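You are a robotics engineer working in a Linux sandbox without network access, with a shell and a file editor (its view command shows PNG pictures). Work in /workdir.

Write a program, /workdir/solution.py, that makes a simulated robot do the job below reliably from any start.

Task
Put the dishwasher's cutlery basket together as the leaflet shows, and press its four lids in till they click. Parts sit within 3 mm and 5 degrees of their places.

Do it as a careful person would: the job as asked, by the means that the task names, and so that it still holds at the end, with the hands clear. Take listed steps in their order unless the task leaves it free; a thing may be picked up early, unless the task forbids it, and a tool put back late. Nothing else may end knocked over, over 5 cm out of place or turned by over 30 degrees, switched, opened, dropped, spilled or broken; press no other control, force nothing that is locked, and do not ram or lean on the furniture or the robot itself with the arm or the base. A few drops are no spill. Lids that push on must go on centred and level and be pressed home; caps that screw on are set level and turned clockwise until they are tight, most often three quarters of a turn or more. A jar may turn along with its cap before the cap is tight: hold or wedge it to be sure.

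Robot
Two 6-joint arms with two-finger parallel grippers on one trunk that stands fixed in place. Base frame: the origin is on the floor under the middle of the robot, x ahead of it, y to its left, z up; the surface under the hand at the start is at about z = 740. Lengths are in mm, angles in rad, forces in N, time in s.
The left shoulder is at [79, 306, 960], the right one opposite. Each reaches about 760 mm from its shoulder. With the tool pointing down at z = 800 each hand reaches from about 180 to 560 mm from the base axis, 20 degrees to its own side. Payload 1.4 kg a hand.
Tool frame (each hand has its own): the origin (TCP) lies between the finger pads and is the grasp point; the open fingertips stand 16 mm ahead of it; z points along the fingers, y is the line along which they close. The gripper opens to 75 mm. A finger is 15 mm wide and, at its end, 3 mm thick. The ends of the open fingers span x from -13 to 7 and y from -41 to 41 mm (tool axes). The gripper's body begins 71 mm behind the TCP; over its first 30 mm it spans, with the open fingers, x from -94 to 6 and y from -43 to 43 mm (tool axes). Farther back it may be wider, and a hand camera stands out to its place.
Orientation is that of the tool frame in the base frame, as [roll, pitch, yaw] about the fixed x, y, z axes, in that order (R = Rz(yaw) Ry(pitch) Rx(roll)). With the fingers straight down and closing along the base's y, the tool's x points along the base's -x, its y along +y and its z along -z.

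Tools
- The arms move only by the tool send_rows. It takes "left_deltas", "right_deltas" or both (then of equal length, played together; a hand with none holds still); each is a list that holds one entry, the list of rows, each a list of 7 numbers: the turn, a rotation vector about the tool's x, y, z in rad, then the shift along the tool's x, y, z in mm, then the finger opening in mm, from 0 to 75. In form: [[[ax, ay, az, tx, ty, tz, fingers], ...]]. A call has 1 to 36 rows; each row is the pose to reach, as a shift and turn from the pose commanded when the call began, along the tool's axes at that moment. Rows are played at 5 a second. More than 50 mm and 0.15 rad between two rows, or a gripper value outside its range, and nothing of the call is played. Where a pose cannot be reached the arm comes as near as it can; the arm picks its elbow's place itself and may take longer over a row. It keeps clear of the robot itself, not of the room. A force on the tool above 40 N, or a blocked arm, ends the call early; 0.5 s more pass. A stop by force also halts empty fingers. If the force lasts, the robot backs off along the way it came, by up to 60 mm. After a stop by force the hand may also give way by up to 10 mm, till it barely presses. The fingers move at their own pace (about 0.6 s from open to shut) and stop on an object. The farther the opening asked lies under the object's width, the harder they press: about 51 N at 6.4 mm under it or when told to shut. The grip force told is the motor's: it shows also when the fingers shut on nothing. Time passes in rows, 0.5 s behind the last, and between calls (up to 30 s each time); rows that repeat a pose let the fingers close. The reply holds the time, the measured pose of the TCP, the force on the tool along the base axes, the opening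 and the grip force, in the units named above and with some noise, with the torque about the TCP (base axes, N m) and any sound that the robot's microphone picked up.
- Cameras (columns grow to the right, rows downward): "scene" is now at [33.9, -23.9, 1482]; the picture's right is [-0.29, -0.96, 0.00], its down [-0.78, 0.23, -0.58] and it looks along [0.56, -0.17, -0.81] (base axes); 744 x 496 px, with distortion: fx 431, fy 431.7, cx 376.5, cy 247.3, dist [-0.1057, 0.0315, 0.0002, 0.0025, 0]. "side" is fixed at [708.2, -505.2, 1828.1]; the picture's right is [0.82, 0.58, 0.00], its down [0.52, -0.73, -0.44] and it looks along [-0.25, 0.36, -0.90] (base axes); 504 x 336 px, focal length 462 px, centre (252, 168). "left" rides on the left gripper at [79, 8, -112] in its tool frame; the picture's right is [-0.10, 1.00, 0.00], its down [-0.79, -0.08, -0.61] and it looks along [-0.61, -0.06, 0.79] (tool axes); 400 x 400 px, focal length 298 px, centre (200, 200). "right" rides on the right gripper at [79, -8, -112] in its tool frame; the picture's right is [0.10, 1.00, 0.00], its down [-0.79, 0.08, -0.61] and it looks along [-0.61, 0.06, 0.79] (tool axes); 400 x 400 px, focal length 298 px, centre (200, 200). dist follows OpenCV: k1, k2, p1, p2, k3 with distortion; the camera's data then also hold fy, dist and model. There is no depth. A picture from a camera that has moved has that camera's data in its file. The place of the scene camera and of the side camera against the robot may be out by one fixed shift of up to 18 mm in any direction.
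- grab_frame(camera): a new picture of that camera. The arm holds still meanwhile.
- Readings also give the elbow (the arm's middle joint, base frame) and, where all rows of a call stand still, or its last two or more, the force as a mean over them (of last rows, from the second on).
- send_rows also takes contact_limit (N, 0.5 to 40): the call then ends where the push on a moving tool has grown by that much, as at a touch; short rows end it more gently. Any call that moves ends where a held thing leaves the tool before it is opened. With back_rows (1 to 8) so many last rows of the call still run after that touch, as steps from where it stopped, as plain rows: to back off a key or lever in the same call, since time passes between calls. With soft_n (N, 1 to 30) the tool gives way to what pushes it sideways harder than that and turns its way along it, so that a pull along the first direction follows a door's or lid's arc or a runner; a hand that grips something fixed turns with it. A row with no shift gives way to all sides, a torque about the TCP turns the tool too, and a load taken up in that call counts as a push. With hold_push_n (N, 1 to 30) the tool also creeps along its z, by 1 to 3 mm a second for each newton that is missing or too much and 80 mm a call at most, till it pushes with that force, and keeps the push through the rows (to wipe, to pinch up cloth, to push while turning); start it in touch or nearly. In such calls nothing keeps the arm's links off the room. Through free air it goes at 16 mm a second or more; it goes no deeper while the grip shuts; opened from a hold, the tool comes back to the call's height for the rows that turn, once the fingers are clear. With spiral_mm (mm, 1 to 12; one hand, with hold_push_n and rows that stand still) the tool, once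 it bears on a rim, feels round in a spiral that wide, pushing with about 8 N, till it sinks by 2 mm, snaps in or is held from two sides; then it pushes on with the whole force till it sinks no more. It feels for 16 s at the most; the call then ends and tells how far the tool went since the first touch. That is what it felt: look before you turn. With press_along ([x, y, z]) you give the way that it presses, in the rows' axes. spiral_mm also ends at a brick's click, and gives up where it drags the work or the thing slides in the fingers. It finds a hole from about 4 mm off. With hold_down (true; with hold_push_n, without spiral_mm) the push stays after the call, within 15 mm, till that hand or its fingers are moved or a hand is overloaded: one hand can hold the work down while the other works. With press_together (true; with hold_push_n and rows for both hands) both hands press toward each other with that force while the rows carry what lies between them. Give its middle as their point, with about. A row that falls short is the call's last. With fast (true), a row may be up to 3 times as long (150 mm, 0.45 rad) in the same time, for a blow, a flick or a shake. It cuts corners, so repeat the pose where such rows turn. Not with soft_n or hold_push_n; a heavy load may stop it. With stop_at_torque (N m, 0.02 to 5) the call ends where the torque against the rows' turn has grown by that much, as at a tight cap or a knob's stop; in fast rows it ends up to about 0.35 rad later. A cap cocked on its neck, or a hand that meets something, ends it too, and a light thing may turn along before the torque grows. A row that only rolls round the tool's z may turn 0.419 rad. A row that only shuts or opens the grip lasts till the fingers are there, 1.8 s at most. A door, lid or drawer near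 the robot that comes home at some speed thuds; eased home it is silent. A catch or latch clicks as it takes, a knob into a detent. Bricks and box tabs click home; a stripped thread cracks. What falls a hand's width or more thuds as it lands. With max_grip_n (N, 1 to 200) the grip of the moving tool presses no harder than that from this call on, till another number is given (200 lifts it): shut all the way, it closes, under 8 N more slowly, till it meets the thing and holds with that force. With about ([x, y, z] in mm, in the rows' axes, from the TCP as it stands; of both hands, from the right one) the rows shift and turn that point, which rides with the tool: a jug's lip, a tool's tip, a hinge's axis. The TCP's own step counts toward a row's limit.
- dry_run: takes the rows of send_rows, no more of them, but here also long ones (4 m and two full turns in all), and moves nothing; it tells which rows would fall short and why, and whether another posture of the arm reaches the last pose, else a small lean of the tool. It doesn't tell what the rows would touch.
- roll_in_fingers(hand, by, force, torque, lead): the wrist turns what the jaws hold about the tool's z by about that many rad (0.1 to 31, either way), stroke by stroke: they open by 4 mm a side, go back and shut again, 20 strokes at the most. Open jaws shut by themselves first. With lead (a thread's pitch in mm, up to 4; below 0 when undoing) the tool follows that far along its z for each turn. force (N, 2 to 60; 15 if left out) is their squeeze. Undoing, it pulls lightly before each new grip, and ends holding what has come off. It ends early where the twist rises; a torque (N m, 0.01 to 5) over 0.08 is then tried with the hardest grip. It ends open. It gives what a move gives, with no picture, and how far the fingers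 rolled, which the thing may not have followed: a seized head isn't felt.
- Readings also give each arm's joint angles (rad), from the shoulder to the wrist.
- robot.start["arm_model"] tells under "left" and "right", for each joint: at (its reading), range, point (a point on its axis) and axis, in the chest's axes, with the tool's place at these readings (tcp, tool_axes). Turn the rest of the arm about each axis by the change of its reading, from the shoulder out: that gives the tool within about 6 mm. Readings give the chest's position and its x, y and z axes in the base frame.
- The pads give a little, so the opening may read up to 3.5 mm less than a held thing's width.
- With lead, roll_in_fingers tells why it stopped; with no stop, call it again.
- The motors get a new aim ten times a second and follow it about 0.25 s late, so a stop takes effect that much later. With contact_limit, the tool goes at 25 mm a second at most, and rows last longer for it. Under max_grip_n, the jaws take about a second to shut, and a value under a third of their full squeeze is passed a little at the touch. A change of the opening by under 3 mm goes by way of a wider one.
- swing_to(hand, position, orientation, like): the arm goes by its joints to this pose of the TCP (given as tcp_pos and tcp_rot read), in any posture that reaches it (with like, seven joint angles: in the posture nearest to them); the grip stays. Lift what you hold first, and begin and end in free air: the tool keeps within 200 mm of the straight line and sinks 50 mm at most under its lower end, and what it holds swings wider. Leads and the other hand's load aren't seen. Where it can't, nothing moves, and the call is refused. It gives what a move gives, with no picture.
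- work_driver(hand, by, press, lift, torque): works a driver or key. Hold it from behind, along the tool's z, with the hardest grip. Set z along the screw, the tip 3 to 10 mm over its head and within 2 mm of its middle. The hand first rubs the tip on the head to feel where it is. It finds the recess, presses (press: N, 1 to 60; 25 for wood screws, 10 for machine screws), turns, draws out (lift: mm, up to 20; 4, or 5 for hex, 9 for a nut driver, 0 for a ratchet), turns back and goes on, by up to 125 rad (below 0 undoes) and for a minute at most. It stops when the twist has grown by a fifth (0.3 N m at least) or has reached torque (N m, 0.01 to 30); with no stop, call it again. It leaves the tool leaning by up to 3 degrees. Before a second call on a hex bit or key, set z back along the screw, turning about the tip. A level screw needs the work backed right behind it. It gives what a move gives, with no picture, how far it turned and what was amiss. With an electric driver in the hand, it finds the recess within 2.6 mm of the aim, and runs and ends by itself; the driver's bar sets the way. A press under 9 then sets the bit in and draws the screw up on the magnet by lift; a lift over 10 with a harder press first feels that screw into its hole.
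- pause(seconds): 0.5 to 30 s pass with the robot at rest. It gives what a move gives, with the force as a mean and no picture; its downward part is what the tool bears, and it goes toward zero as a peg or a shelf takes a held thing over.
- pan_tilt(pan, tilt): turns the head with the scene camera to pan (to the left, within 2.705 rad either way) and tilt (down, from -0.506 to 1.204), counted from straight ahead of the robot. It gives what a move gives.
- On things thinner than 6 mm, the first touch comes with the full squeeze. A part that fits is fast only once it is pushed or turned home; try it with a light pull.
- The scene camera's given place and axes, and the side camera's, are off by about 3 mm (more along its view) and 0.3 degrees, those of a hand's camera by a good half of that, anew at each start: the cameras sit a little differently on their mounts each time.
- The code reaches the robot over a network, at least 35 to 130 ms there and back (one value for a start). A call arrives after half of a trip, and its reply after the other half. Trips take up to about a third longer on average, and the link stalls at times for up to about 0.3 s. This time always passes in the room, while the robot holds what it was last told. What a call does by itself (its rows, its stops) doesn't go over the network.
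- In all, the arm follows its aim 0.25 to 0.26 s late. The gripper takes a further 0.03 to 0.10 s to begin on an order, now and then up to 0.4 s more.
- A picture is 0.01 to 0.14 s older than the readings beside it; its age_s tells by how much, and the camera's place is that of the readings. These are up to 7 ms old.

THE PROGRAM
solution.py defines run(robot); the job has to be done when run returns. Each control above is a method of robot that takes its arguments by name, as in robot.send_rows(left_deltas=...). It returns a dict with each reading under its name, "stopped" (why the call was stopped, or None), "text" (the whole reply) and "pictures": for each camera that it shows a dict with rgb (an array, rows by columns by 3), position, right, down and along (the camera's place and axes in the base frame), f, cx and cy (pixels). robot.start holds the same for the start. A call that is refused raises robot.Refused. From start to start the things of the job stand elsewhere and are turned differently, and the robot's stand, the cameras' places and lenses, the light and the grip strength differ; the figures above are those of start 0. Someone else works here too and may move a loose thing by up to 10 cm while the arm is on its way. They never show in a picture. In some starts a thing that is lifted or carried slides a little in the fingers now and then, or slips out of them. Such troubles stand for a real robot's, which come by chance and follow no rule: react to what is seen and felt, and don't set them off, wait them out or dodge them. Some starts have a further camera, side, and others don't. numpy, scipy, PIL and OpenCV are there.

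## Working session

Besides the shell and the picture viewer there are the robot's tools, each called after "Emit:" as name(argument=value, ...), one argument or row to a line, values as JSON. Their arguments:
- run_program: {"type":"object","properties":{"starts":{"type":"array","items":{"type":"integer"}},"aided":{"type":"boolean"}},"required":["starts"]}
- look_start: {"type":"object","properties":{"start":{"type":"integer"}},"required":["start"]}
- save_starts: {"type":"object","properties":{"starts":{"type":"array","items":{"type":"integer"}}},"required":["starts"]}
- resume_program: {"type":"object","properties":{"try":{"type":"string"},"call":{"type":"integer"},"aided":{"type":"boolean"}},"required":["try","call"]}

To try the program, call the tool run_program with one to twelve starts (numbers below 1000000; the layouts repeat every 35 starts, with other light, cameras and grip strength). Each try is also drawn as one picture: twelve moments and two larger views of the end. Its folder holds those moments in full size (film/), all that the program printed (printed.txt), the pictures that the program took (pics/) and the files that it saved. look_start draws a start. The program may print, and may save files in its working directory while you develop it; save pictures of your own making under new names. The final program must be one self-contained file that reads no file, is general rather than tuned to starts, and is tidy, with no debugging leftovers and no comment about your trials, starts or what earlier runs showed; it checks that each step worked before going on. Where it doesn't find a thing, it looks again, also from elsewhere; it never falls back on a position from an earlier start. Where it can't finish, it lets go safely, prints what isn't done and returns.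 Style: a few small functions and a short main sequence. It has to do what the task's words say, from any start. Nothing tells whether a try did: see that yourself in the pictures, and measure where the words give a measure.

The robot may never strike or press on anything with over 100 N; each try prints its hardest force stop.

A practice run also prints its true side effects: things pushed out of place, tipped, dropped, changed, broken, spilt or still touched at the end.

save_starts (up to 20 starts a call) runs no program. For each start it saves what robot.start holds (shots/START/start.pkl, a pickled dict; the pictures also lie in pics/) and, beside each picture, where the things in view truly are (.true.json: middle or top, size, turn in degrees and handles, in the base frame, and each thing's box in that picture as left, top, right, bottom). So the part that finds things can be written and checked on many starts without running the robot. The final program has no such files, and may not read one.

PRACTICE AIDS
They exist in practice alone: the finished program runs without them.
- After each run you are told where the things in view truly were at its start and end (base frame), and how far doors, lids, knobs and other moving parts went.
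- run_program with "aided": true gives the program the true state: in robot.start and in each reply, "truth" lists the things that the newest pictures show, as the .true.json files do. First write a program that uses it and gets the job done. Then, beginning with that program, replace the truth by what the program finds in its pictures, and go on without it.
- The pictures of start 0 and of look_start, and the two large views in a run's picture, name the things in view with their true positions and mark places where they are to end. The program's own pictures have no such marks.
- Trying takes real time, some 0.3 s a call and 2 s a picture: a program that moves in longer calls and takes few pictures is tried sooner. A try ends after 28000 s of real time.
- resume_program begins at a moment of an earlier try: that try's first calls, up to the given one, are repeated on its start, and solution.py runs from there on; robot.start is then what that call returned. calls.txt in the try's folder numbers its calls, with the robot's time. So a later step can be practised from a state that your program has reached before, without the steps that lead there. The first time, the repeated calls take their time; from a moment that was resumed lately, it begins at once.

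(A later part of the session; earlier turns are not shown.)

Emit:
run_program(
  starts=[1096,1097,1098,1099,1100,1101,1102,1103,1104,1105,1106,1107],
)

```text
start 1096: the program ran to its end; ended at 535 s after 298 calls; force stops 0; side effects: none; picture: runs/047_start1096/film.png
truly, at the start (base frame, mm): dishwasher cutlery basket middle [401.0, -50.0, 787.0], turned -91.0 degrees; basket divider middle [375.0, 184.0, 787.0], turned 13.0 degrees; basket divider middle [384.0, 145.0, 787.0], turned 13.0 degrees; basket divider middle [393.0, 106.0, 787.0], turned 13.0 degrees; basket handle middle [458.0, -286.0, 813.0], turned -1.0 degrees; slotted basket lid middle [237.0, 199.0, 751.0], turned -175.0 degrees; slotted basket lid middle [248.0, 34.0, 751.0], turned 4.0 degrees; slotted basket lid middle [259.0, -69.0, 751.0], turned -5.0 degrees; slotted basket lid middle [221.0, -239.0, 751.0], turned 66.0 degrees; handle stand middle [458.0, -286.0, 751.0], turned -1.0 degrees; bronze foot bearing middle [325.0, 456.0, 746.0], turned -90.0 degrees; gear cover middle [228.0, 501.0, 752.0], turned -90.0 degrees; toothed window arm middle [308.0, 330.0, 746.0], turned -93.0 degrees; thumb nut middle [325.0, 516.0, 747.0], turned -90.0 degrees; toothed window arm middle [224.0, 330.0, 746.0], turned -88.0 degrees; spacer ring middle [400.0, 311.0, 744.0], turned -90.0 degrees
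truly, at the end (base frame, mm): dishwasher cutlery basket middle [393.0, -49.0, 787.0], turned -91.0 degrees; basket divider middle [393.0, -98.0, 785.0], turned -1.0 degrees; basket divider middle [393.0, -48.0, 785.0], turned -1.0 degrees; basket divider middle [394.0, 0.0, 785.0], turned -1.0 degrees; basket handle middle [393.0, -49.0, 811.0], turned 89.0 degrees; slotted basket lid middle [368.0, 3.0, 838.0], turned -91.0 degrees; slotted basket lid middle [419.0, -101.0, 838.0], turned -91.0 degrees; slotted basket lid middle [421.0, 2.0, 838.0], turned 88.0 degrees; slotted basket lid middle [366.0, -100.0, 838.0], turned -92.0 degrees; toothed window arm middle [224.0, 330.0, 746.0], turned -88.0 degrees; gear cover middle [228.0, 501.0, 752.0], turned -90.0 degrees; toothed window arm middle [308.0, 330.0, 746.0], turned -93.0 degrees; bronze foot bearing middle [325.0, 456.0, 746.0], turned -90.0 degrees; thumb nut middle [325.0, 516.0, 747.0], turned -90.0 degrees; spacer ring middle [400.0, 311.0, 744.0], turned -90.0 degrees; bamboo linen tray middle [400.0, -505.0, 762.0], turned -90.0 degrees
the basket is put together

start 1097: the program ran to its end; ended at 493 s after 290 calls; force stops 0; side effects: none; picture: runs/047_start1097/film.png
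truly, at the start (base frame, mm): dishwasher cutlery basket middle [526.0, -115.0, 787.0], turned -94.0 degrees; basket divider middle [454.0, 110.0, 787.0], turned 1.0 degrees; basket divider middle [455.0, 70.0, 787.0], turned 1.0 degrees; basket divider middle [455.0, 30.0, 787.0], turned 1.0 degrees; basket handle middle [469.0, -289.0, 813.0], turned 6.0 degrees; slotted basket lid middle [332.0, 177.0, 751.0], turned -47.0 degrees; slotted basket lid middle [273.0, 31.0, 751.0], turned 134.0 degrees; slotted basket lid middle [289.0, -100.0, 751.0], turned 37.0 degrees; slotted basket lid middle [321.0, -201.0, 751.0], turned 178.0 degrees; gear cover middle [278.0, 501.0, 752.0], turned -90.0 degrees; toothed window arm middle [273.0, 330.0, 746.0], turned -88.0 degrees; bronze foot bearing middle [375.0, 456.0, 746.0], turned -90.0 degrees; toothed window arm middle [357.0, 330.0, 746.0], turned -93.0 degrees; thumb nut middle [375.0, 516.0, 747.0], turned -90.0 degrees; handle stand middle [469.0, -289.0, 751.0], turned 6.0 degrees; spacer ring middle [450.0, 311.0, 744.0], turned -90.0 degrees
truly, at the end (base frame, mm): dishwasher cutlery basket middle [486.0, -124.0, 787.0], turned -87.0 degrees; basket divider middle [488.0, -173.0, 785.0], turned 3.0 degrees; basket divider middle [486.0, -124.0, 785.0], turned 3.0 degrees; basket divider middle [483.0, -75.0, 785.0], turned 3.0 degrees; basket handle middle [486.0, -123.0, 811.0], turned 93.0 degrees; slotted basket lid middle [461.0, -177.0, 838.0], turned -88.0 degrees; slotted basket lid middle [456.0, -74.0, 838.0], turned -87.0 degrees; slotted basket lid middle [510.0, -71.0, 838.0], turned -87.0 degrees; slotted basket lid middle [515.0, -174.0, 838.0], turned 92.0 degrees; toothed window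 arm middle [273.0, 330.0, 746.0], turned -88.0 degrees; gear cover middle [278.0, 501.0, 752.0], turned -90.0 degrees; toothed window arm middle [357.0, 330.0, 746.0], turned -93.0 degrees; bronze foot bearing middle [375.0, 456.0, 746.0], turned -90.0 degrees; thumb nut middle [375.0, 516.0, 747.0], turned -90.0 degrees; spacer ring middle [450.0, 311.0, 744.0], turned -90.0 degrees; bamboo linen tray middle [450.0, -505.0, 762.0], turned -90.0 degrees
the basket is put together

start 1098: the program ran to its end; ended at 660 s after 357 calls; force stops 0; side effects: none; picture: runs/047_start1098/film.png
truly, at the start (base frame, mm): dishwasher cutlery basket middle [469.0, 32.0, 787.0], turned 179.0 degrees; basket divider middle [449.0, 292.0, 787.0], turned 5.0 degrees; basket divider middle [453.0, 252.0, 787.0], turned 5.0 degrees; basket divider middle [456.0, 212.0, 787.0], turned 5.0 degrees; basket handle middle [478.0, -86.0, 813.0], turned -8.0 degrees; slotted basket lid middle [318.0, 280.0, 751.0], turned -74.0 degrees; slotted basket lid middle [286.0, 120.0, 751.0], turned 75.0 degrees; slotted basket lid middle [275.0, -42.0, 751.0], turned -81.0 degrees; slotted basket lid middle [341.0, -198.0, 751.0], turned 168.0 degrees; divider stand middle [453.0, 252.0, 751.0], turned 5.0 degrees; handle stand middle [478.0, -86.0, 751.0], turned -8.0 degrees; spacer ring middle [450.0, 353.0, 744.0], turned -90.0 degrees; track shoe middle [510.0, 353.0, 746.0], turned -90.0 degrees; spacer ring middle [450.0, 411.0, 744.0], turned -90.0 degrees; toothed window arm middle [274.0, 430.0, 746.0], turned -88.0 degrees; toothed window arm middle [358.0, 430.0, 746.0], turned -93.0 degrees
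truly, at the end (base frame, mm): dishwasher cutlery basket middle [451.0, 55.0, 787.0], turned -179.0 degrees; basket divider middle [401.0, 55.0, 785.0], turned -89.0 degrees; basket divider middle [451.0, 55.0, 785.0], turned -89.0 degrees; basket divider middle [499.0, 56.0, 785.0], turned -89.0 degrees; basket handle middle [451.0, 55.0, 811.0], turned 1.0 degrees; slotted basket lid middle [503.0, 29.0, 838.0], turned -179.0 degrees; slotted basket lid middle [399.0, 81.0, 838.0], turned 0.0 degrees; slotted basket lid middle [400.0, 27.0, 838.0], turned 2.0 degrees; slotted basket lid middle [502.0, 83.0, 838.0], turned -179.0 degrees; toothed window arm middle [274.0, 430.0, 746.0], turned -88.0 degrees; toothed window arm middle [358.0, 430.0, 746.0], turned -93.0 degrees; gear cover middle [278.0, 601.0, 752.0], turned -90.0 degrees; spacer ring middle [450.0, 411.0, 744.0], turned -90.0 degrees; bronze foot bearing middle [375.0, 556.0, 746.0], turned -90.0 degrees; bamboo linen tray middle [450.0, -405.0, 762.0], turned -90.0 degrees; spacer ring middle [450.0, 353.0, 744.0], turned -90.0 degrees
trouble: the lid is not where it was
the basket is put together

start 1099: the program ran to its end; ended at 633 s after 345 calls; force stops 0; side effects: none; picture: runs/047_start1099/film.png
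truly, at the start (base frame, mm): dishwasher cutlery basket middle [509.0, -99.0, 787.0], turned -2.0 degrees; basket divider middle [517.0, 249.0, 787.0], turned 5.0 degrees; basket divider middle [520.0, 209.0, 787.0], turned 5.0 degrees; basket divider middle [524.0, 170.0, 787.0], turned 5.0 degrees; basket handle middle [467.0, -199.0, 813.0], turned -2.0 degrees; slotted basket lid middle [385.0, 227.0, 751.0], turned -151.0 degrees; slotted basket lid middle [356.0, 55.0, 751.0], turned 50.0 degrees; slotted basket lid middle [301.0, -116.0, 751.0], turned 88.0 degrees; slotted basket lid middle [523.0, 62.0, 751.0], turned -177.0 degrees; gear cover middle [328.0, 551.0, 752.0], turned -90.0 degrees; toothed window arm middle [324.0, 380.0, 746.0], turned -88.0 degrees; toothed window arm middle [408.0, 380.0, 746.0], turned -93.0 degrees; bronze foot bearing middle [425.0, 506.0, 746.0], turned -90.0 degrees; handle stand middle [467.0, -199.0, 751.0], turned -2.0 degrees; thumb nut middle [425.0, 566.0, 747.0], turned -90.0 degrees; spacer ring middle [500.0, 361.0, 744.0], turned -90.0 degrees
truly, at the end (base frame, mm): dishwasher cutlery basket middle [434.0, -34.0, 787.0], turned -3.0 degrees; basket divider middle [483.0, -36.0, 785.0], turned -93.0 degrees; basket divider middle [384.0, -32.0, 785.0], turned -93.0 degrees; basket divider middle [434.0, -34.0, 785.0], turned -93.0 degrees; basket handle middle [434.0, -34.0, 811.0], turned -3.0 degrees; slotted basket lid middle [484.0, -63.0, 838.0], turned -2.0 degrees; slotted basket lid middle [384.0, -5.0, 838.0], turned -2.0 degrees; slotted basket lid middle [381.0, -58.0, 838.0], turned 178.0 degrees; slotted basket lid middle [486.0, -9.0, 838.0], turned 177.0 degrees; toothed window arm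 middle [324.0, 380.0, 746.0], turned -88.0 degrees; toothed window arm middle [408.0, 380.0, 746.0], turned -93.0 degrees; gear cover middle [328.0, 551.0, 752.0], turned -90.0 degrees; bronze foot bearing middle [425.0, 506.0, 746.0], turned -90.0 degrees; thumb nut middle [425.0, 566.0, 747.0], turned -90.0 degrees; spacer ring middle [500.0, 361.0, 744.0], turned -90.0 degrees; bamboo linen tray middle [500.0, -455.0, 762.0], turned -90.0 degrees
trouble: the lid is not where it was
the basket is put together

start 1100: the program ran to its end; ended at 522 s after 303 calls; force stops 0; side effects: none; picture: runs/047_start1100/film.png
truly, at the start (base frame, mm): dishwasher cutlery basket middle [525.0, -53.0, 787.0], turned 68.0 degrees; basket divider middle [494.0, 234.0, 787.0], turned 23.0 degrees; basket divider middle [509.0, 197.0, 787.0], turned 23.0 degrees; basket divider middle [525.0, 160.0, 787.0], turned 23.0 degrees; basket handle middle [394.0, -233.0, 813.0], turned 15.0 degrees; slotted basket lid middle [332.0, 210.0, 751.0], turned 150.0 degrees; slotted basket lid middle [357.0, 92.0, 751.0], turned 121.0 degrees; slotted basket lid middle [341.0, -38.0, 751.0], turned -59.0 degrees; slotted basket lid middle [242.0, -156.0, 751.0], turned 98.0 degrees; toothed window arm middle [274.0, 380.0, 746.0], turned -88.0 degrees; gear cover middle [278.0, 551.0, 752.0], turned -90.0 degrees; toothed window arm middle [358.0, 380.0, 746.0], turned -93.0 degrees; bronze foot bearing middle [375.0, 506.0, 746.0], turned -90.0 degrees; thumb nut middle [375.0, 566.0, 747.0], turned -90.0 degrees; handle stand middle [394.0, -233.0, 751.0], turned 15.0 degrees; spacer ring middle [450.0, 361.0, 744.0], turned -90.0 degrees
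truly, at the end (base frame, mm): dishwasher cutlery basket middle [462.0, -28.0, 787.0], turned 74.0 degrees; basket divider middle [475.0, 20.0, 785.0], turned -16.0 degrees; basket divider middle [462.0, -27.0, 785.0], turned -16.0 degrees; basket divider middle [448.0, -75.0, 785.0], turned -16.0 degrees; basket handle middle [461.0, -27.0, 811.0], turned 74.0 degrees; slotted basket lid middle [501.0, 15.0, 838.0], turned 74.0 degrees; slotted basket lid middle [473.0, -84.0, 838.0], turned 75.0 degrees; slotted basket lid middle [450.0, 29.0, 838.0], turned -106.0 degrees; slotted basket lid middle [422.0, -70.0, 838.0], turned 74.0 degrees; toothed window arm middle [358.0, 380.0, 746.0], turned -93.0 degrees; gear cover middle [278.0, 551.0, 752.0], turned -90.0 degrees; spacer ring middle [450.0, 361.0, 744.0], turned -90.0 degrees; bamboo linen tray middle [450.0, -455.0, 762.0], turned -90.0 degrees; spacer ring middle [450.0, 303.0, 744.0], turned -90.0 degrees; handle stand middle [394.0, -233.0, 751.0], turned 14.0 degrees; track shoe middle [510.0, 361.0, 746.0], turned -90.0 degrees
the basket is put together

start 1101: the program ran to its end; ended at 554 s after 315 calls; force stops 0; side effects: none; picture: runs/047_start1101/film.png
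truly, at the start (base frame, mm): dishwasher cutlery basket middle [481.0, 3.0, 787.0], turned -104.0 degrees; basket divider middle [470.0, 283.0, 787.0], turned 1.0 degrees; basket divider middle [470.0, 243.0, 787.0], turned 1.0 degrees; basket divider middle [471.0, 203.0, 787.0], turned 1.0 degrees; basket handle middle [469.0, -193.0, 813.0], turned 12.0 degrees; slotted basket lid middle [265.0, 289.0, 751.0], turned 127.0 degrees; slotted basket lid middle [324.0, 160.0, 751.0], turned -75.0 degrees; slotted basket lid middle [272.0, 12.0, 751.0], turned 133.0 degrees; slotted basket lid middle [310.0, -100.0, 751.0], turned 155.0 degrees; toothed window arm middle [273.0, 430.0, 746.0], turned -88.0 degrees; toothed window arm middle [357.0, 430.0, 746.0], turned -93.0 degrees; gear cover middle [278.0, 601.0, 752.0], turned -90.0 degrees; bronze foot bearing middle [375.0, 556.0, 746.0], turned -90.0 degrees; thumb nut middle [375.0, 616.0, 747.0], turned -90.0 degrees; spacer ring middle [450.0, 411.0, 744.0], turned -90.0 degrees; spacer ring middle [450.0, 353.0, 744.0], turned -90.0 degrees
truly, at the end (base frame, mm): dishwasher cutlery basket middle [461.0, 12.0, 787.0], turned -105.0 degrees; basket divider middle [474.0, 60.0, 785.0], turned -15.0 degrees; basket divider middle [461.0, 12.0, 785.0], turned -15.0 degrees; basket divider middle [449.0, -35.0, 785.0], turned -15.0 degrees; basket handle middle [461.0, 12.0, 811.0], turned 75.0 degrees; slotted basket lid middle [474.0, -44.0, 838.0], turned 75.0 degrees; slotted basket lid middle [500.0, 55.0, 838.0], turned -104.0 degrees; slotted basket lid middle [448.0, 69.0, 838.0], turned -104.0 degrees; slotted basket lid middle [422.0, -31.0, 838.0], turned -105.0 degrees; toothed window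 arm middle [273.0, 430.0, 746.0], turned -88.0 degrees; toothed window arm middle [357.0, 430.0, 746.0], turned -93.0 degrees; bamboo linen tray middle [450.0, -405.0, 762.0], turned -90.0 degrees; gear cover middle [278.0, 601.0, 752.0], turned -90.0 degrees; spacer ring middle [450.0, 411.0, 744.0], turned -90.0 degrees; bronze foot bearing middle [375.0, 556.0, 746.0], turned -90.0 degrees; spacer ring middle [450.0, 353.0, 744.0], turned -90.0 degrees
the basket is put together

start 1102: the program ran to its end; ended at 515 s after 303 calls; force stops 0; side effects: none; picture: runs/047_start1102/film.png
truly, at the start (base frame, mm): dishwasher cutlery basket middle [422.0, 94.0, 787.0], turned -116.0 degrees; basket divider middle [476.0, 341.0, 787.0], turned 0.0 degrees; basket divider middle [476.0, 301.0, 787.0], turned 0.0 degrees; basket divider middle [476.0, 261.0, 787.0], turned 0.0 degrees; basket handle middle [537.0, -143.0, 813.0], turned -17.0 degrees; slotted basket lid middle [262.0, 243.0, 751.0], turned 107.0 degrees; slotted basket lid middle [356.0, 274.0, 751.0], turned -79.0 degrees; slotted basket lid middle [255.0, 53.0, 751.0], turned 19.0 degrees; slotted basket lid middle [323.0, -91.0, 751.0], turned 83.0 degrees; divider stand middle [476.0, 301.0, 751.0], turned 0.0 degrees; spacer ring middle [450.0, 403.0, 744.0], turned -90.0 degrees; track shoe middle [510.0, 403.0, 746.0], turned -90.0 degrees; toothed window arm middle [357.0, 480.0, 746.0], turned -93.0 degrees; spacer ring middle [450.0, 461.0, 744.0], turned -90.0 degrees; toothed window arm middle [273.0, 480.0, 746.0], turned -88.0 degrees; handle stand middle [537.0, -143.0, 751.0], turned -17.0 degrees
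truly, at the end (base frame, mm): dishwasher cutlery basket middle [414.0, 90.0, 787.0], turned -116.0 degrees; basket divider middle [392.0, 46.0, 785.0], turned -26.0 degrees; basket divider middle [435.0, 134.0, 785.0], turned -26.0 degrees; basket divider middle [413.0, 90.0, 785.0], turned -26.0 degrees; basket handle middle [414.0, 90.0, 811.0], turned 64.0 degrees; slotted basket lid middle [367.0, 56.0, 838.0], turned -116.0 degrees; slotted basket lid middle [412.0, 148.0, 838.0], turned -116.0 degrees; slotted basket lid middle [460.0, 125.0, 838.0], turned 64.0 degrees; slotted basket lid middle [415.0, 32.0, 838.0], turned 64.0 degrees; toothed window arm middle [273.0, 480.0, 746.0], turned -88.0 degrees; toothed window arm middle [357.0, 480.0, 746.0], turned -93.0 degrees; spacer ring middle [450.0, 403.0, 744.0], turned -90.0 degrees; spacer ring middle [450.0, 461.0, 744.0], turned -90.0 degrees; bamboo linen tray middle [450.0, -355.0, 762.0], turned -90.0 degrees; divider stand middle [476.0, 301.0, 751.0], turned 0.0 degrees; bronze foot bearing middle [375.0, 606.0, 746.0], turned -90.0 degrees
the basket is put together

start 1103: the program ran to its end; ended at 607 s after 330 calls; force stops 0; side effects: none; picture: runs/047_start1103/film.png
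truly, at the start (base frame, mm): dishwasher cutlery basket middle [491.0, -78.0, 787.0], turned 163.0 degrees; basket divider middle [489.0, 192.0, 787.0], turned -9.0 degrees; basket divider middle [483.0, 153.0, 787.0], turned -9.0 degrees; basket divider middle [476.0, 113.0, 787.0], turned -9.0 degrees; basket handle middle [405.0, -265.0, 813.0], turned 0.0 degrees; slotted basket lid middle [352.0, 168.0, 751.0], turned 159.0 degrees; slotted basket lid middle [263.0, -69.0, 751.0], turned -122.0 degrees; slotted basket lid middle [267.0, 58.0, 751.0], turned 103.0 degrees; slotted basket lid middle [314.0, -199.0, 751.0], turned -178.0 degrees; gear cover middle [278.0, 501.0, 752.0], turned -90.0 degrees; toothed window arm middle [274.0, 330.0, 746.0], turned -88.0 degrees; bronze foot bearing middle [375.0, 456.0, 746.0], turned -90.0 degrees; handle stand middle [405.0, -265.0, 751.0], turned 0.0 degrees; toothed window arm middle [358.0, 330.0, 746.0], turned -93.0 degrees; thumb nut middle [375.0, 516.0, 747.0], turned -90.0 degrees; spacer ring middle [450.0, 311.0, 744.0], turned -90.0 degrees
truly, at the end (base frame, mm): dishwasher cutlery basket middle [428.0, -16.0, 787.0], turned 179.0 degrees; basket divider middle [379.0, -15.0, 785.0], turned -91.0 degrees; basket divider middle [428.0, -16.0, 785.0], turned -91.0 degrees; basket divider middle [477.0, -17.0, 785.0], turned -90.0 degrees; basket handle middle [429.0, -16.0, 811.0], turned -1.0 degrees; slotted basket lid middle [480.0, 10.0, 838.0], turned 179.0 degrees; slotted basket lid middle [377.0, 11.0, 838.0], turned 179.0 degrees; slotted basket lid middle [377.0, -42.0, 838.0], turned 180.0 degrees; slotted basket lid middle [480.0, -43.0, 838.0], turned 179.0 degrees; gear cover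 middle [278.0, 501.0, 752.0], turned -90.0 degrees; toothed window arm middle [274.0, 330.0, 746.0], turned -88.0 degrees; toothed window arm middle [358.0, 330.0, 746.0], turned -93.0 degrees; handle stand middle [405.0, -265.0, 751.0], turned 0.0 degrees; bamboo linen tray middle [450.0, -505.0, 762.0], turned -90.0 degrees; track shoe middle [510.0, 311.0, 746.0], turned -90.0 degrees; gear top plate middle [278.0, 701.0, 748.0], turned -92.0 degrees
trouble: the lid is not where it was
the basket is put together

start 1104: the program ran to its end; ended at 565 s after 295 calls; force stops 0; side effects: none; picture: runs/047_start1104/film.png
truly, at the start (base frame, mm): dishwasher cutlery basket middle [417.0, -144.0, 787.0], turned -178.0 degrees; basket divider middle [461.0, 181.0, 787.0], turned 28.0 degrees; basket divider middle [480.0, 146.0, 787.0], turned 28.0 degrees; basket divider middle [499.0, 111.0, 787.0], turned 28.0 degrees; basket handle middle [405.0, -282.0, 813.0], turned -6.0 degrees; slotted basket lid middle [326.0, 154.0, 751.0], turned -4.0 degrees; slotted basket lid middle [277.0, -5.0, 751.0], turned -128.0 degrees; slotted basket lid middle [240.0, -160.0, 751.0], turned 59.0 degrees; slotted basket lid middle [228.0, -269.0, 751.0], turned 18.0 degrees; toothed window arm middle [308.0, 330.0, 746.0], turned -93.0 degrees; bronze foot bearing middle [325.0, 456.0, 746.0], turned -90.0 degrees; toothed window arm middle [224.0, 330.0, 746.0], turned -88.0 degrees; gear cover middle [228.0, 501.0, 752.0], turned -90.0 degrees; handle stand middle [405.0, -282.0, 751.0], turned -6.0 degrees; thumb nut middle [325.0, 516.0, 747.0], turned -90.0 degrees; spacer ring middle [400.0, 311.0, 744.0], turned -90.0 degrees
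truly, at the end (base frame, mm): dishwasher cutlery basket middle [400.0, -107.0, 787.0], turned -165.0 degrees; basket divider middle [353.0, -119.0, 785.0], turned -75.0 degrees; basket divider middle [400.0, -107.0, 785.0], turned -75.0 degrees; basket divider middle [448.0, -94.0, 785.0], turned -75.0 degrees; basket handle middle [401.0, -107.0, 811.0], turned 15.0 degrees; slotted basket lid middle [443.0, -68.0, 838.0], turned 15.0 degrees; slotted basket lid middle [344.0, -94.0, 838.0], turned -166.0 degrees; slotted basket lid middle [357.0, -146.0, 838.0], turned 15.0 degrees; slotted basket lid middle [457.0, -120.0, 838.0], turned 15.0 degrees; toothed window arm middle [224.0, 330.0, 746.0], turned -88.0 degrees; gear cover middle [228.0, 501.0, 752.0], turned -90.0 degrees; toothed window arm middle [308.0, 330.0, 746.0], turned -93.0 degrees; bronze foot bearing middle [325.0, 456.0, 746.0], turned -90.0 degrees; thumb nut middle [325.0, 516.0, 747.0], turned -90.0 degrees; spacer ring middle [400.0, 311.0, 744.0], turned -90.0 degrees; bamboo linen tray middle [400.0, -505.0, 762.0], turned -90.0 degrees
the basket is put together

start 1105: the program ran to its end; ended at 567 s after 315 calls; force stops 0; side effects: none; picture: runs/047_start1105/film.png
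truly, at the start (base frame, mm): dishwasher cutlery basket middle [500.0, -83.0, 787.0], turned -43.0 degrees; basket divider middle [563.0, 188.0, 787.0], turned -9.0 degrees; basket divider middle [557.0, 148.0, 787.0], turned -9.0 degrees; basket divider middle [551.0, 109.0, 787.0], turned -9.0 degrees; basket handle middle [523.0, -280.0, 813.0], turned 6.0 degrees; slotted basket lid middle [433.0, 171.0, 751.0], turned -19.0 degrees; slotted basket lid middle [315.0, 90.0, 751.0], turned 2.0 degrees; slotted basket lid middle [311.0, -63.0, 751.0], turned 178.0 degrees; slotted basket lid middle [335.0, -200.0, 751.0], turned -74.0 degrees; gear cover middle [328.0, 501.0, 752.0], turned -90.0 degrees; toothed window arm middle [324.0, 330.0, 746.0], turned -88.0 degrees; bronze foot bearing middle [425.0, 456.0, 746.0], turned -90.0 degrees; toothed window arm middle [408.0, 330.0, 746.0], turned -93.0 degrees; thumb nut middle [425.0, 516.0, 747.0], turned -90.0 degrees; handle stand middle [523.0, -280.0, 751.0], turned 6.0 degrees; spacer ring middle [500.0, 311.0, 744.0], turned -90.0 degrees
truly, at the end (base frame, mm): dishwasher cutlery basket middle [457.0, -71.0, 787.0], turned -105.0 degrees; basket divider middle [469.0, -24.0, 785.0], turned -15.0 degrees; basket divider middle [457.0, -71.0, 785.0], turned -15.0 degrees; basket divider middle [445.0, -118.0, 785.0], turned -15.0 degrees; basket handle middle [457.0, -71.0, 811.0], turned 75.0 degrees; slotted basket lid middle [444.0, -14.0, 838.0], turned -104.0 degrees; slotted basket lid middle [496.0, -28.0, 838.0], turned -104.0 degrees; slotted basket lid middle [470.0, -127.0, 838.0], turned 75.0 degrees; slotted basket lid middle [418.0, -114.0, 838.0], turned 75.0 degrees; toothed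 window arm middle [324.0, 330.0, 746.0], turned -88.0 degrees; gear cover middle [328.0, 501.0, 752.0], turned -90.0 degrees; toothed window arm middle [408.0, 330.0, 746.0], turned -93.0 degrees; bronze foot bearing middle [425.0, 456.0, 746.0], turned -90.0 degrees; thumb nut middle [425.0, 516.0, 747.0], turned -90.0 degrees; spacer ring middle [500.0, 311.0, 744.0], turned -90.0 degrees; bamboo linen tray middle [500.0, -505.0, 762.0], turned -90.0 degrees
the basket is put together

start 1106: the program ran to its end; ended at 771 s after 427 calls; force stops 0; side effects: none; picture: runs/047_start1106/film.png
truly, at the start (base frame, mm): dishwasher cutlery basket middle [557.0, 46.0, 787.0], turned -10.0 degrees; basket divider middle [507.0, 277.0, 787.0], turned 6.0 degrees; basket divider middle [511.0, 237.0, 787.0], turned 6.0 degrees; basket divider middle [515.0, 197.0, 787.0], turned 6.0 degrees; basket handle middle [564.0, -149.0, 813.0], turned 1.0 degrees; slotted basket lid middle [336.0, 189.0, 751.0], turned -71.0 degrees; slotted basket lid middle [381.0, 72.0, 751.0], turned 4.0 degrees; slotted basket lid middle [337.0, -23.0, 751.0], turned 171.0 degrees; slotted basket lid middle [368.0, -168.0, 751.0], turned 130.0 degrees; toothed window arm middle [323.0, 430.0, 746.0], turned -88.0 degrees; gear cover middle [328.0, 601.0, 752.0], turned -90.0 degrees; toothed window arm middle [407.0, 430.0, 746.0], turned -93.0 degrees; thumb nut middle [425.0, 616.0, 747.0], turned -90.0 degrees; spacer ring middle [500.0, 411.0, 744.0], turned -90.0 degrees; handle stand middle [564.0, -149.0, 751.0], turned 1.0 degrees; spacer ring middle [500.0, 353.0, 744.0], turned -90.0 degrees
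truly, at the end (base frame, mm): dishwasher cutlery basket middle [479.0, 60.0, 787.0], turned 32.0 degrees; basket divider middle [437.0, 34.0, 785.0], turned -58.0 degrees; basket divider middle [479.0, 60.0, 785.0], turned -58.0 degrees; basket divider middle [521.0, 86.0, 785.0], turned -58.0 degrees; basket handle middle [479.0, 60.0, 811.0], turned 32.0 degrees; slotted basket lid middle [537.0, 65.0, 838.0], turned -148.0 degrees; slotted basket lid middle [508.0, 110.0, 838.0], turned -147.0 degrees; slotted basket lid middle [449.0, 10.0, 838.0], turned -148.0 degrees; slotted basket lid middle [421.0, 55.0, 838.0], turned -149.0 degrees; toothed window arm middle [323.0, 430.0, 746.0], turned -88.0 degrees; toothed window arm middle [407.0, 430.0, 746.0], turned -93.0 degrees; gear cover middle [328.0, 601.0, 752.0], turned -90.0 degrees; bronze foot bearing middle [425.0, 556.0, 746.0], turned -90.0 degrees; spacer ring middle [500.0, 411.0, 744.0], turned -90.0 degrees; spacer ring middle [500.0, 353.0, 744.0], turned -90.0 degrees; bamboo linen tray middle [500.0, -405.0, 762.0], turned -90.0 degrees
trouble: the basket is not where it was
the basket is put together

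start 1107: the program ran to its end; ended at 580 s after 318 calls; force stops 0; side effects: none; picture: runs/047_start1107/film.png
truly, at the start (base frame, mm): dishwasher cutlery basket middle [444.0, 65.0, 787.0], turned -88.0 degrees; basket divider middle [376.0, 337.0, 787.0], turned 13.0 degrees; basket divider middle [384.0, 298.0, 787.0], turned 13.0 degrees; basket divider middle [393.0, 259.0, 787.0], turned 13.0 degrees; basket handle middle [410.0, -96.0, 813.0], turned 15.0 degrees; slotted basket lid middle [213.0, 196.0, 751.0], turned 97.0 degrees; slotted basket lid middle [316.0, 138.0, 751.0], turned 55.0 degrees; slotted basket lid middle [270.0, 8.0, 751.0], turned 142.0 degrees; slotted basket lid middle [233.0, -134.0, 751.0], turned -104.0 degrees; handle stand middle [410.0, -96.0, 751.0], turned 15.0 degrees; divider stand middle [384.0, 298.0, 751.0], turned 13.0 degrees; spacer ring middle [400.0, 403.0, 744.0], turned -90.0 degrees; track shoe middle [460.0, 403.0, 746.0], turned -90.0 degrees; leaflet middle [632.0, 46.0, 873.0], turned -91.0 degrees; spacer ring middle [400.0, 461.0, 744.0], turned -90.0 degrees; bamboo linen tray middle [400.0, -355.0, 762.0], turned -90.0 degrees
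truly, at the end (base frame, mm): dishwasher cutlery basket middle [442.0, 63.0, 787.0], turned -87.0 degrees; basket divider middle [439.0, 113.0, 785.0], turned 3.0 degrees; basket divider middle [442.0, 64.0, 785.0], turned 3.0 degrees; basket divider middle [444.0, 14.0, 785.0], turned 3.0 degrees; basket handle middle [442.0, 64.0, 811.0], turned 93.0 degrees; slotted basket lid middle [417.0, 11.0, 838.0], turned -87.0 degrees; slotted basket lid middle [413.0, 114.0, 838.0], turned 93.0 degrees; slotted basket lid middle [471.0, 13.0, 838.0], turned -87.0 degrees; slotted basket lid middle [466.0, 116.0, 838.0], turned 92.0 degrees; toothed window arm middle [223.0, 480.0, 746.0], turned -88.0 degrees; toothed window arm middle [307.0, 480.0, 746.0], turned -93.0 degrees; spacer ring middle [400.0, 403.0, 744.0], turned -90.0 degrees; divider stand middle [384.0, 298.0, 751.0], turned 13.0 degrees; bamboo linen tray middle [400.0, -355.0, 762.0], turned -90.0 degrees; spacer ring middle [400.0, 461.0, 744.0], turned -90.0 degrees; track shoe middle [460.0, 403.0, 746.0], turned -90.0 degrees
the basket is put together
```

```bash
cd /workdir; cmp solution.py old/final_047.py && echo "solution.py = clean build tested in 047"; ls runs/047_start1106 | head -20; cat st.py | head -40; for s in 1096 1098 1099 1103 1106; do echo "== $s"; cat runs/047_start$s/printed.txt | cut -c1-200 | tail -5; done
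```

```text
solution.py = clean build tested in 047
calls.txt
film
film.png
pics
printed.txt
solution.py
import glob,re,sys,collections
C=collections.defaultdict(list)
for r in sys.argv[1:]:
  for p in sorted(glob.glob(f'runs/{r}_*/log.txt')):
    if p.endswith('037_start1032/log.txt'): continue
    fails=[];adv=[]
    for l in open(p):
        if 'gauge' in l: adv=[]
        if 'advance' in l: adv.append(l)
        if 'RETRY' in l:
            z=float(adv[-1].split()[-1]) if adv else -1;n=sum(' push 0 ' in a for a in adv)
            fails.append(f'{n}@{z:.0f}')
        if '=====' in l:
            k=l.split()[-2]+(l.split()[-1] if 'lid' not in l else '');C[k].append((len(fails),p[5:-8].replace('_start',':'),fails,len(adv)));fails=[]
for k,v in sorted(C.items()):
    print(k,len(v),dict(sorted(collections.Counter(x[0] for x in v).items())),'advances max',max(x[3] for x in v),[f'{x[1]} {" ".join(x[2])}' for x in v if x[0]])
== 1096
the basket is put together
== 1098
trouble: the lid is not where it was
the basket is put together
== 1099
trouble: the lid is not where it was
the basket is put together
== 1103
trouble: the lid is not where it was
the basket is put together
== 1106
trouble: the basket is not where it was
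the basket is put together
```

View /workdir/runs/047_start1106/film.png

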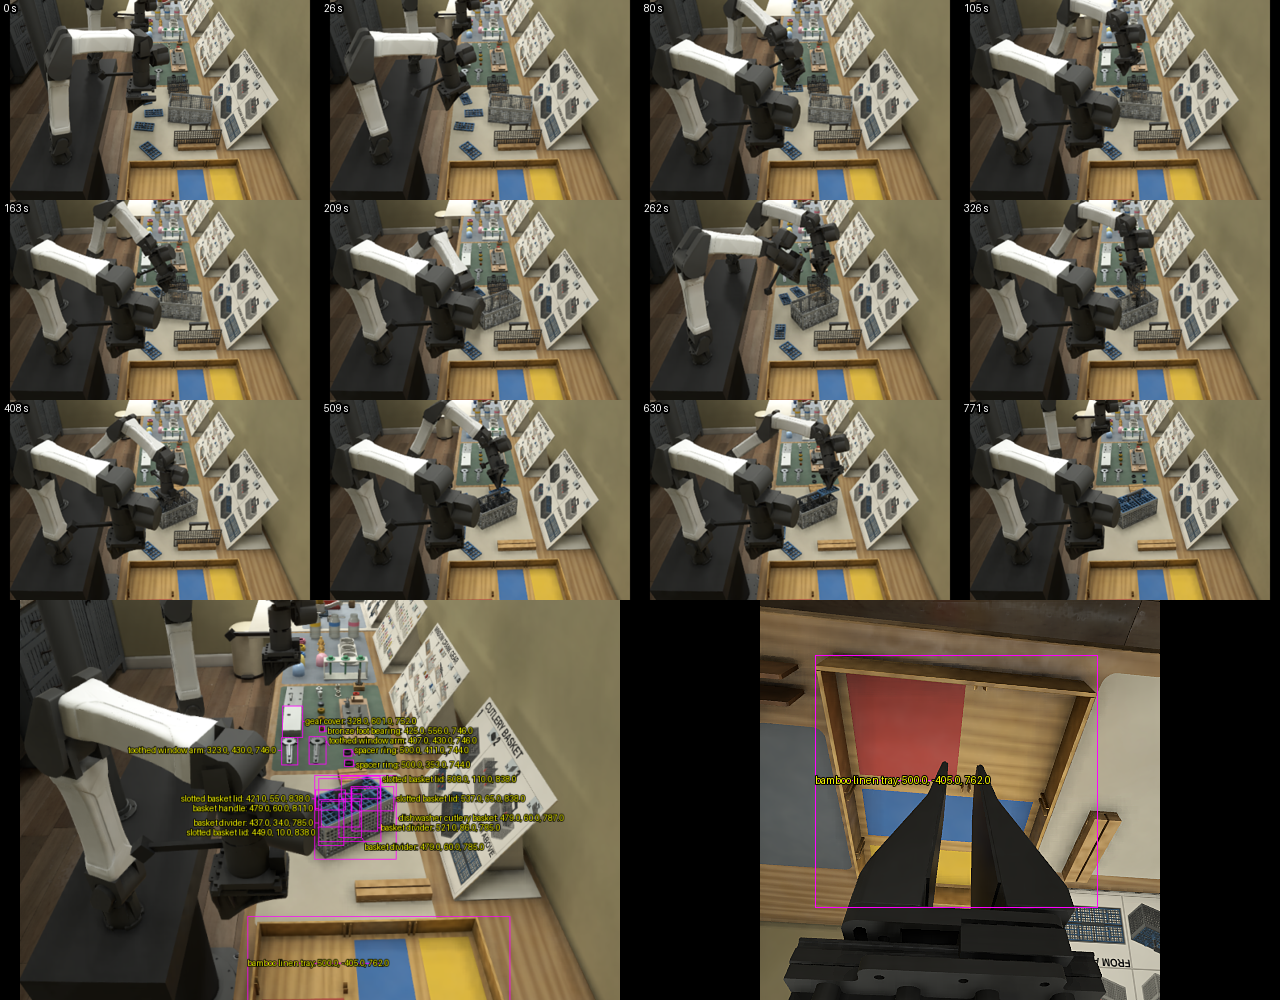

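```bash
cd /workdir; cat > chk047.py <<'EOF'
import numpy as np
# start: basket; 3 dividers; handle; 4 lids  (x y z turn), copied from the run's truth lines
D='''1096 393 -49 787 -91;393 -98 785 -1;393 -48 785 -1;394 0 785 -1;393 -49 811 89;368 3 838 -91;419 -101 838 -91;421 2 838 88;366 -100 838 -92
1097 486 -124 787 -87;488 -173 785 3;486 -124 785 3;483 -75 785 3;486 -123 811 93;461 -177 838 -88;456 -74 838 -87;510 -71 838 -87;515 -174 838 92
1098 451 55 787 -179;401 55 785 -89;451 55 785 -89;499 56 785 -89;451 55 811 1;503 29 838 -179;399 81 838 0;400 27 838 2;502 83 838 -179
1099 434 -34 787 -3;483 -36 785 -93;384 -32 785 -93;434 -34 785 -93;434 -34 811 -3;484 -63 838 -2;384 -5 838 -2;381 -58 838 178;486 -9 838 177
1100 462 -28 787 74;475 20 785 -16;462 -27 785 -16;448 -75 785 -16;461 -27 811 74;501 15 838 74;473 -84 838 75;450 29 838 -106;422 -70 838 74
1101 461 12 787 -105;474 60 785 -15;461 12 785 -15;449 -35 785 -15;461 12 811 75;474 -44 838 75;500 55 838 -104;448 69 838 -104;422 -31 838 -105
1102 414 90 787 -116;392 46 785 -26;435 134 785 -26;413 90 785 -26;414 90 811 64;367 56 838 -116;412 148 838 -116;460 125 838 64;415 32 838 64
1103 428 -16 787 179;379 -15 785 -91;428 -16 785 -91;477 -17 785 -90;429 -16 811 -1;480 10 838 179;377 11 838 179;377 -42 838 180;480 -43 838 179
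1104 400 -107 787 -165;353 -119 785 -75;400 -107 785 -75;448 -94 785 -75;401 -107 811 15;443 -68 838 15;344 -94 838 -166;357 -146 838 15;457 -120 838 15
1105 457 -71 787 -105;469 -24 785 -15;457 -71 785 -15;445 -118 785 -15;457 -71 811 75;444 -14 838 -104;496 -28 838 -104;470 -127 838 75;418 -114 838 75
1106 479 60 787 32;437 34 785 -58;479 60 785 -58;521 86 785 -58;479 60 811 32;537 65 838 -148;508 110 838 -147;449 10 838 -148;421 55 838 -149
1107 442 63 787 -87;439 113 785 3;442 64 785 3;444 14 785 3;442 64 811 93;417 11 838 -87;413 114 838 93;471 13 838 -87;466 116 838 92'''
S=[(x,0,784.5,90) for x in(-49.25,0,49.25)]+[(0,0,810,0)]+[(x,y,838,0) for x in(-51.5,51.5) for y in(-27,27)]
S=np.array(S)
for l in D.split('\n'):
    n,r=l.split(' ',1);P=np.array([p.split() for p in r.split(';')],float);b=P[0];a=np.radians(b[3])
    R=np.array([[np.cos(a),np.sin(a)],[-np.sin(a),np.cos(a)]])
    L=np.c_[(P[1:,:2]-b[:2])@R.T,P[1:,2]]
    d=np.linalg.norm(L[:,None]-S[None,:,:3],axis=2);i=d.argmin(1)
    print(n,'seats filled',len(set(i)),'worst mm %.1f'%d.min(1).max(),'worst deg',np.abs((P[1:,3]-b[3]-S[i,3]+90)%180-90).max())
EOF
python3 chk047.py; for s in $(seq 1096 1107); do echo -n "$s snaps $(grep -ci 'snap\|click' runs/047_start$s/calls.txt) thuds $(grep -ci 'thud' runs/047_start$s/calls.txt); "; done; echo; head -5 runs/047_start1106/calls.txt | cut -c1-200
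```

```text
1096 seats filled 8 worst mm 1.1 worst deg 1.0
1097 seats filled 8 worst mm 1.4 worst deg 1.0
1098 seats filled 8 worst mm 1.3 worst deg 1.0
1099 seats filled 8 worst mm 1.1 worst deg 1.0
1100 seats filled 8 worst mm 1.7 worst deg 1.0
1101 seats filled 8 worst mm 1.1 worst deg 1.0
1102 seats filled 8 worst mm 1.1 worst deg 0.0
1103 seats filled 8 worst mm 1.4 worst deg 1.0
1104 seats filled 8 worst mm 1.4 worst deg 1.0
1105 seats filled 8 worst mm 1.1 worst deg 1.0
1106 seats filled 8 worst mm 1.0 worst deg 1.0
1107 seats filled 8 worst mm 1.4 worst deg 1.0
1096 snaps 0 thuds 0; 1097 snaps 0 thuds 0; 1098 snaps 0 thuds 0; 1099 snaps 0 thuds 0; 1100 snaps 0 thuds 0; 1101 snaps 0 thuds 0; 1102 snaps 0 thuds 0; 1103 snaps 0 thuds 0; 1104 snaps 0 thuds 0; 1105 snaps 0 thuds 0; 1106 snaps 0 thuds 0; 1107 snaps 0 thuds 0; 
1 3.4 s send_rows
2 7.2 s send_rows
3 7.3 s grab_frame
4 9.4 s send_rows
5 9.5 s grab_frame
```

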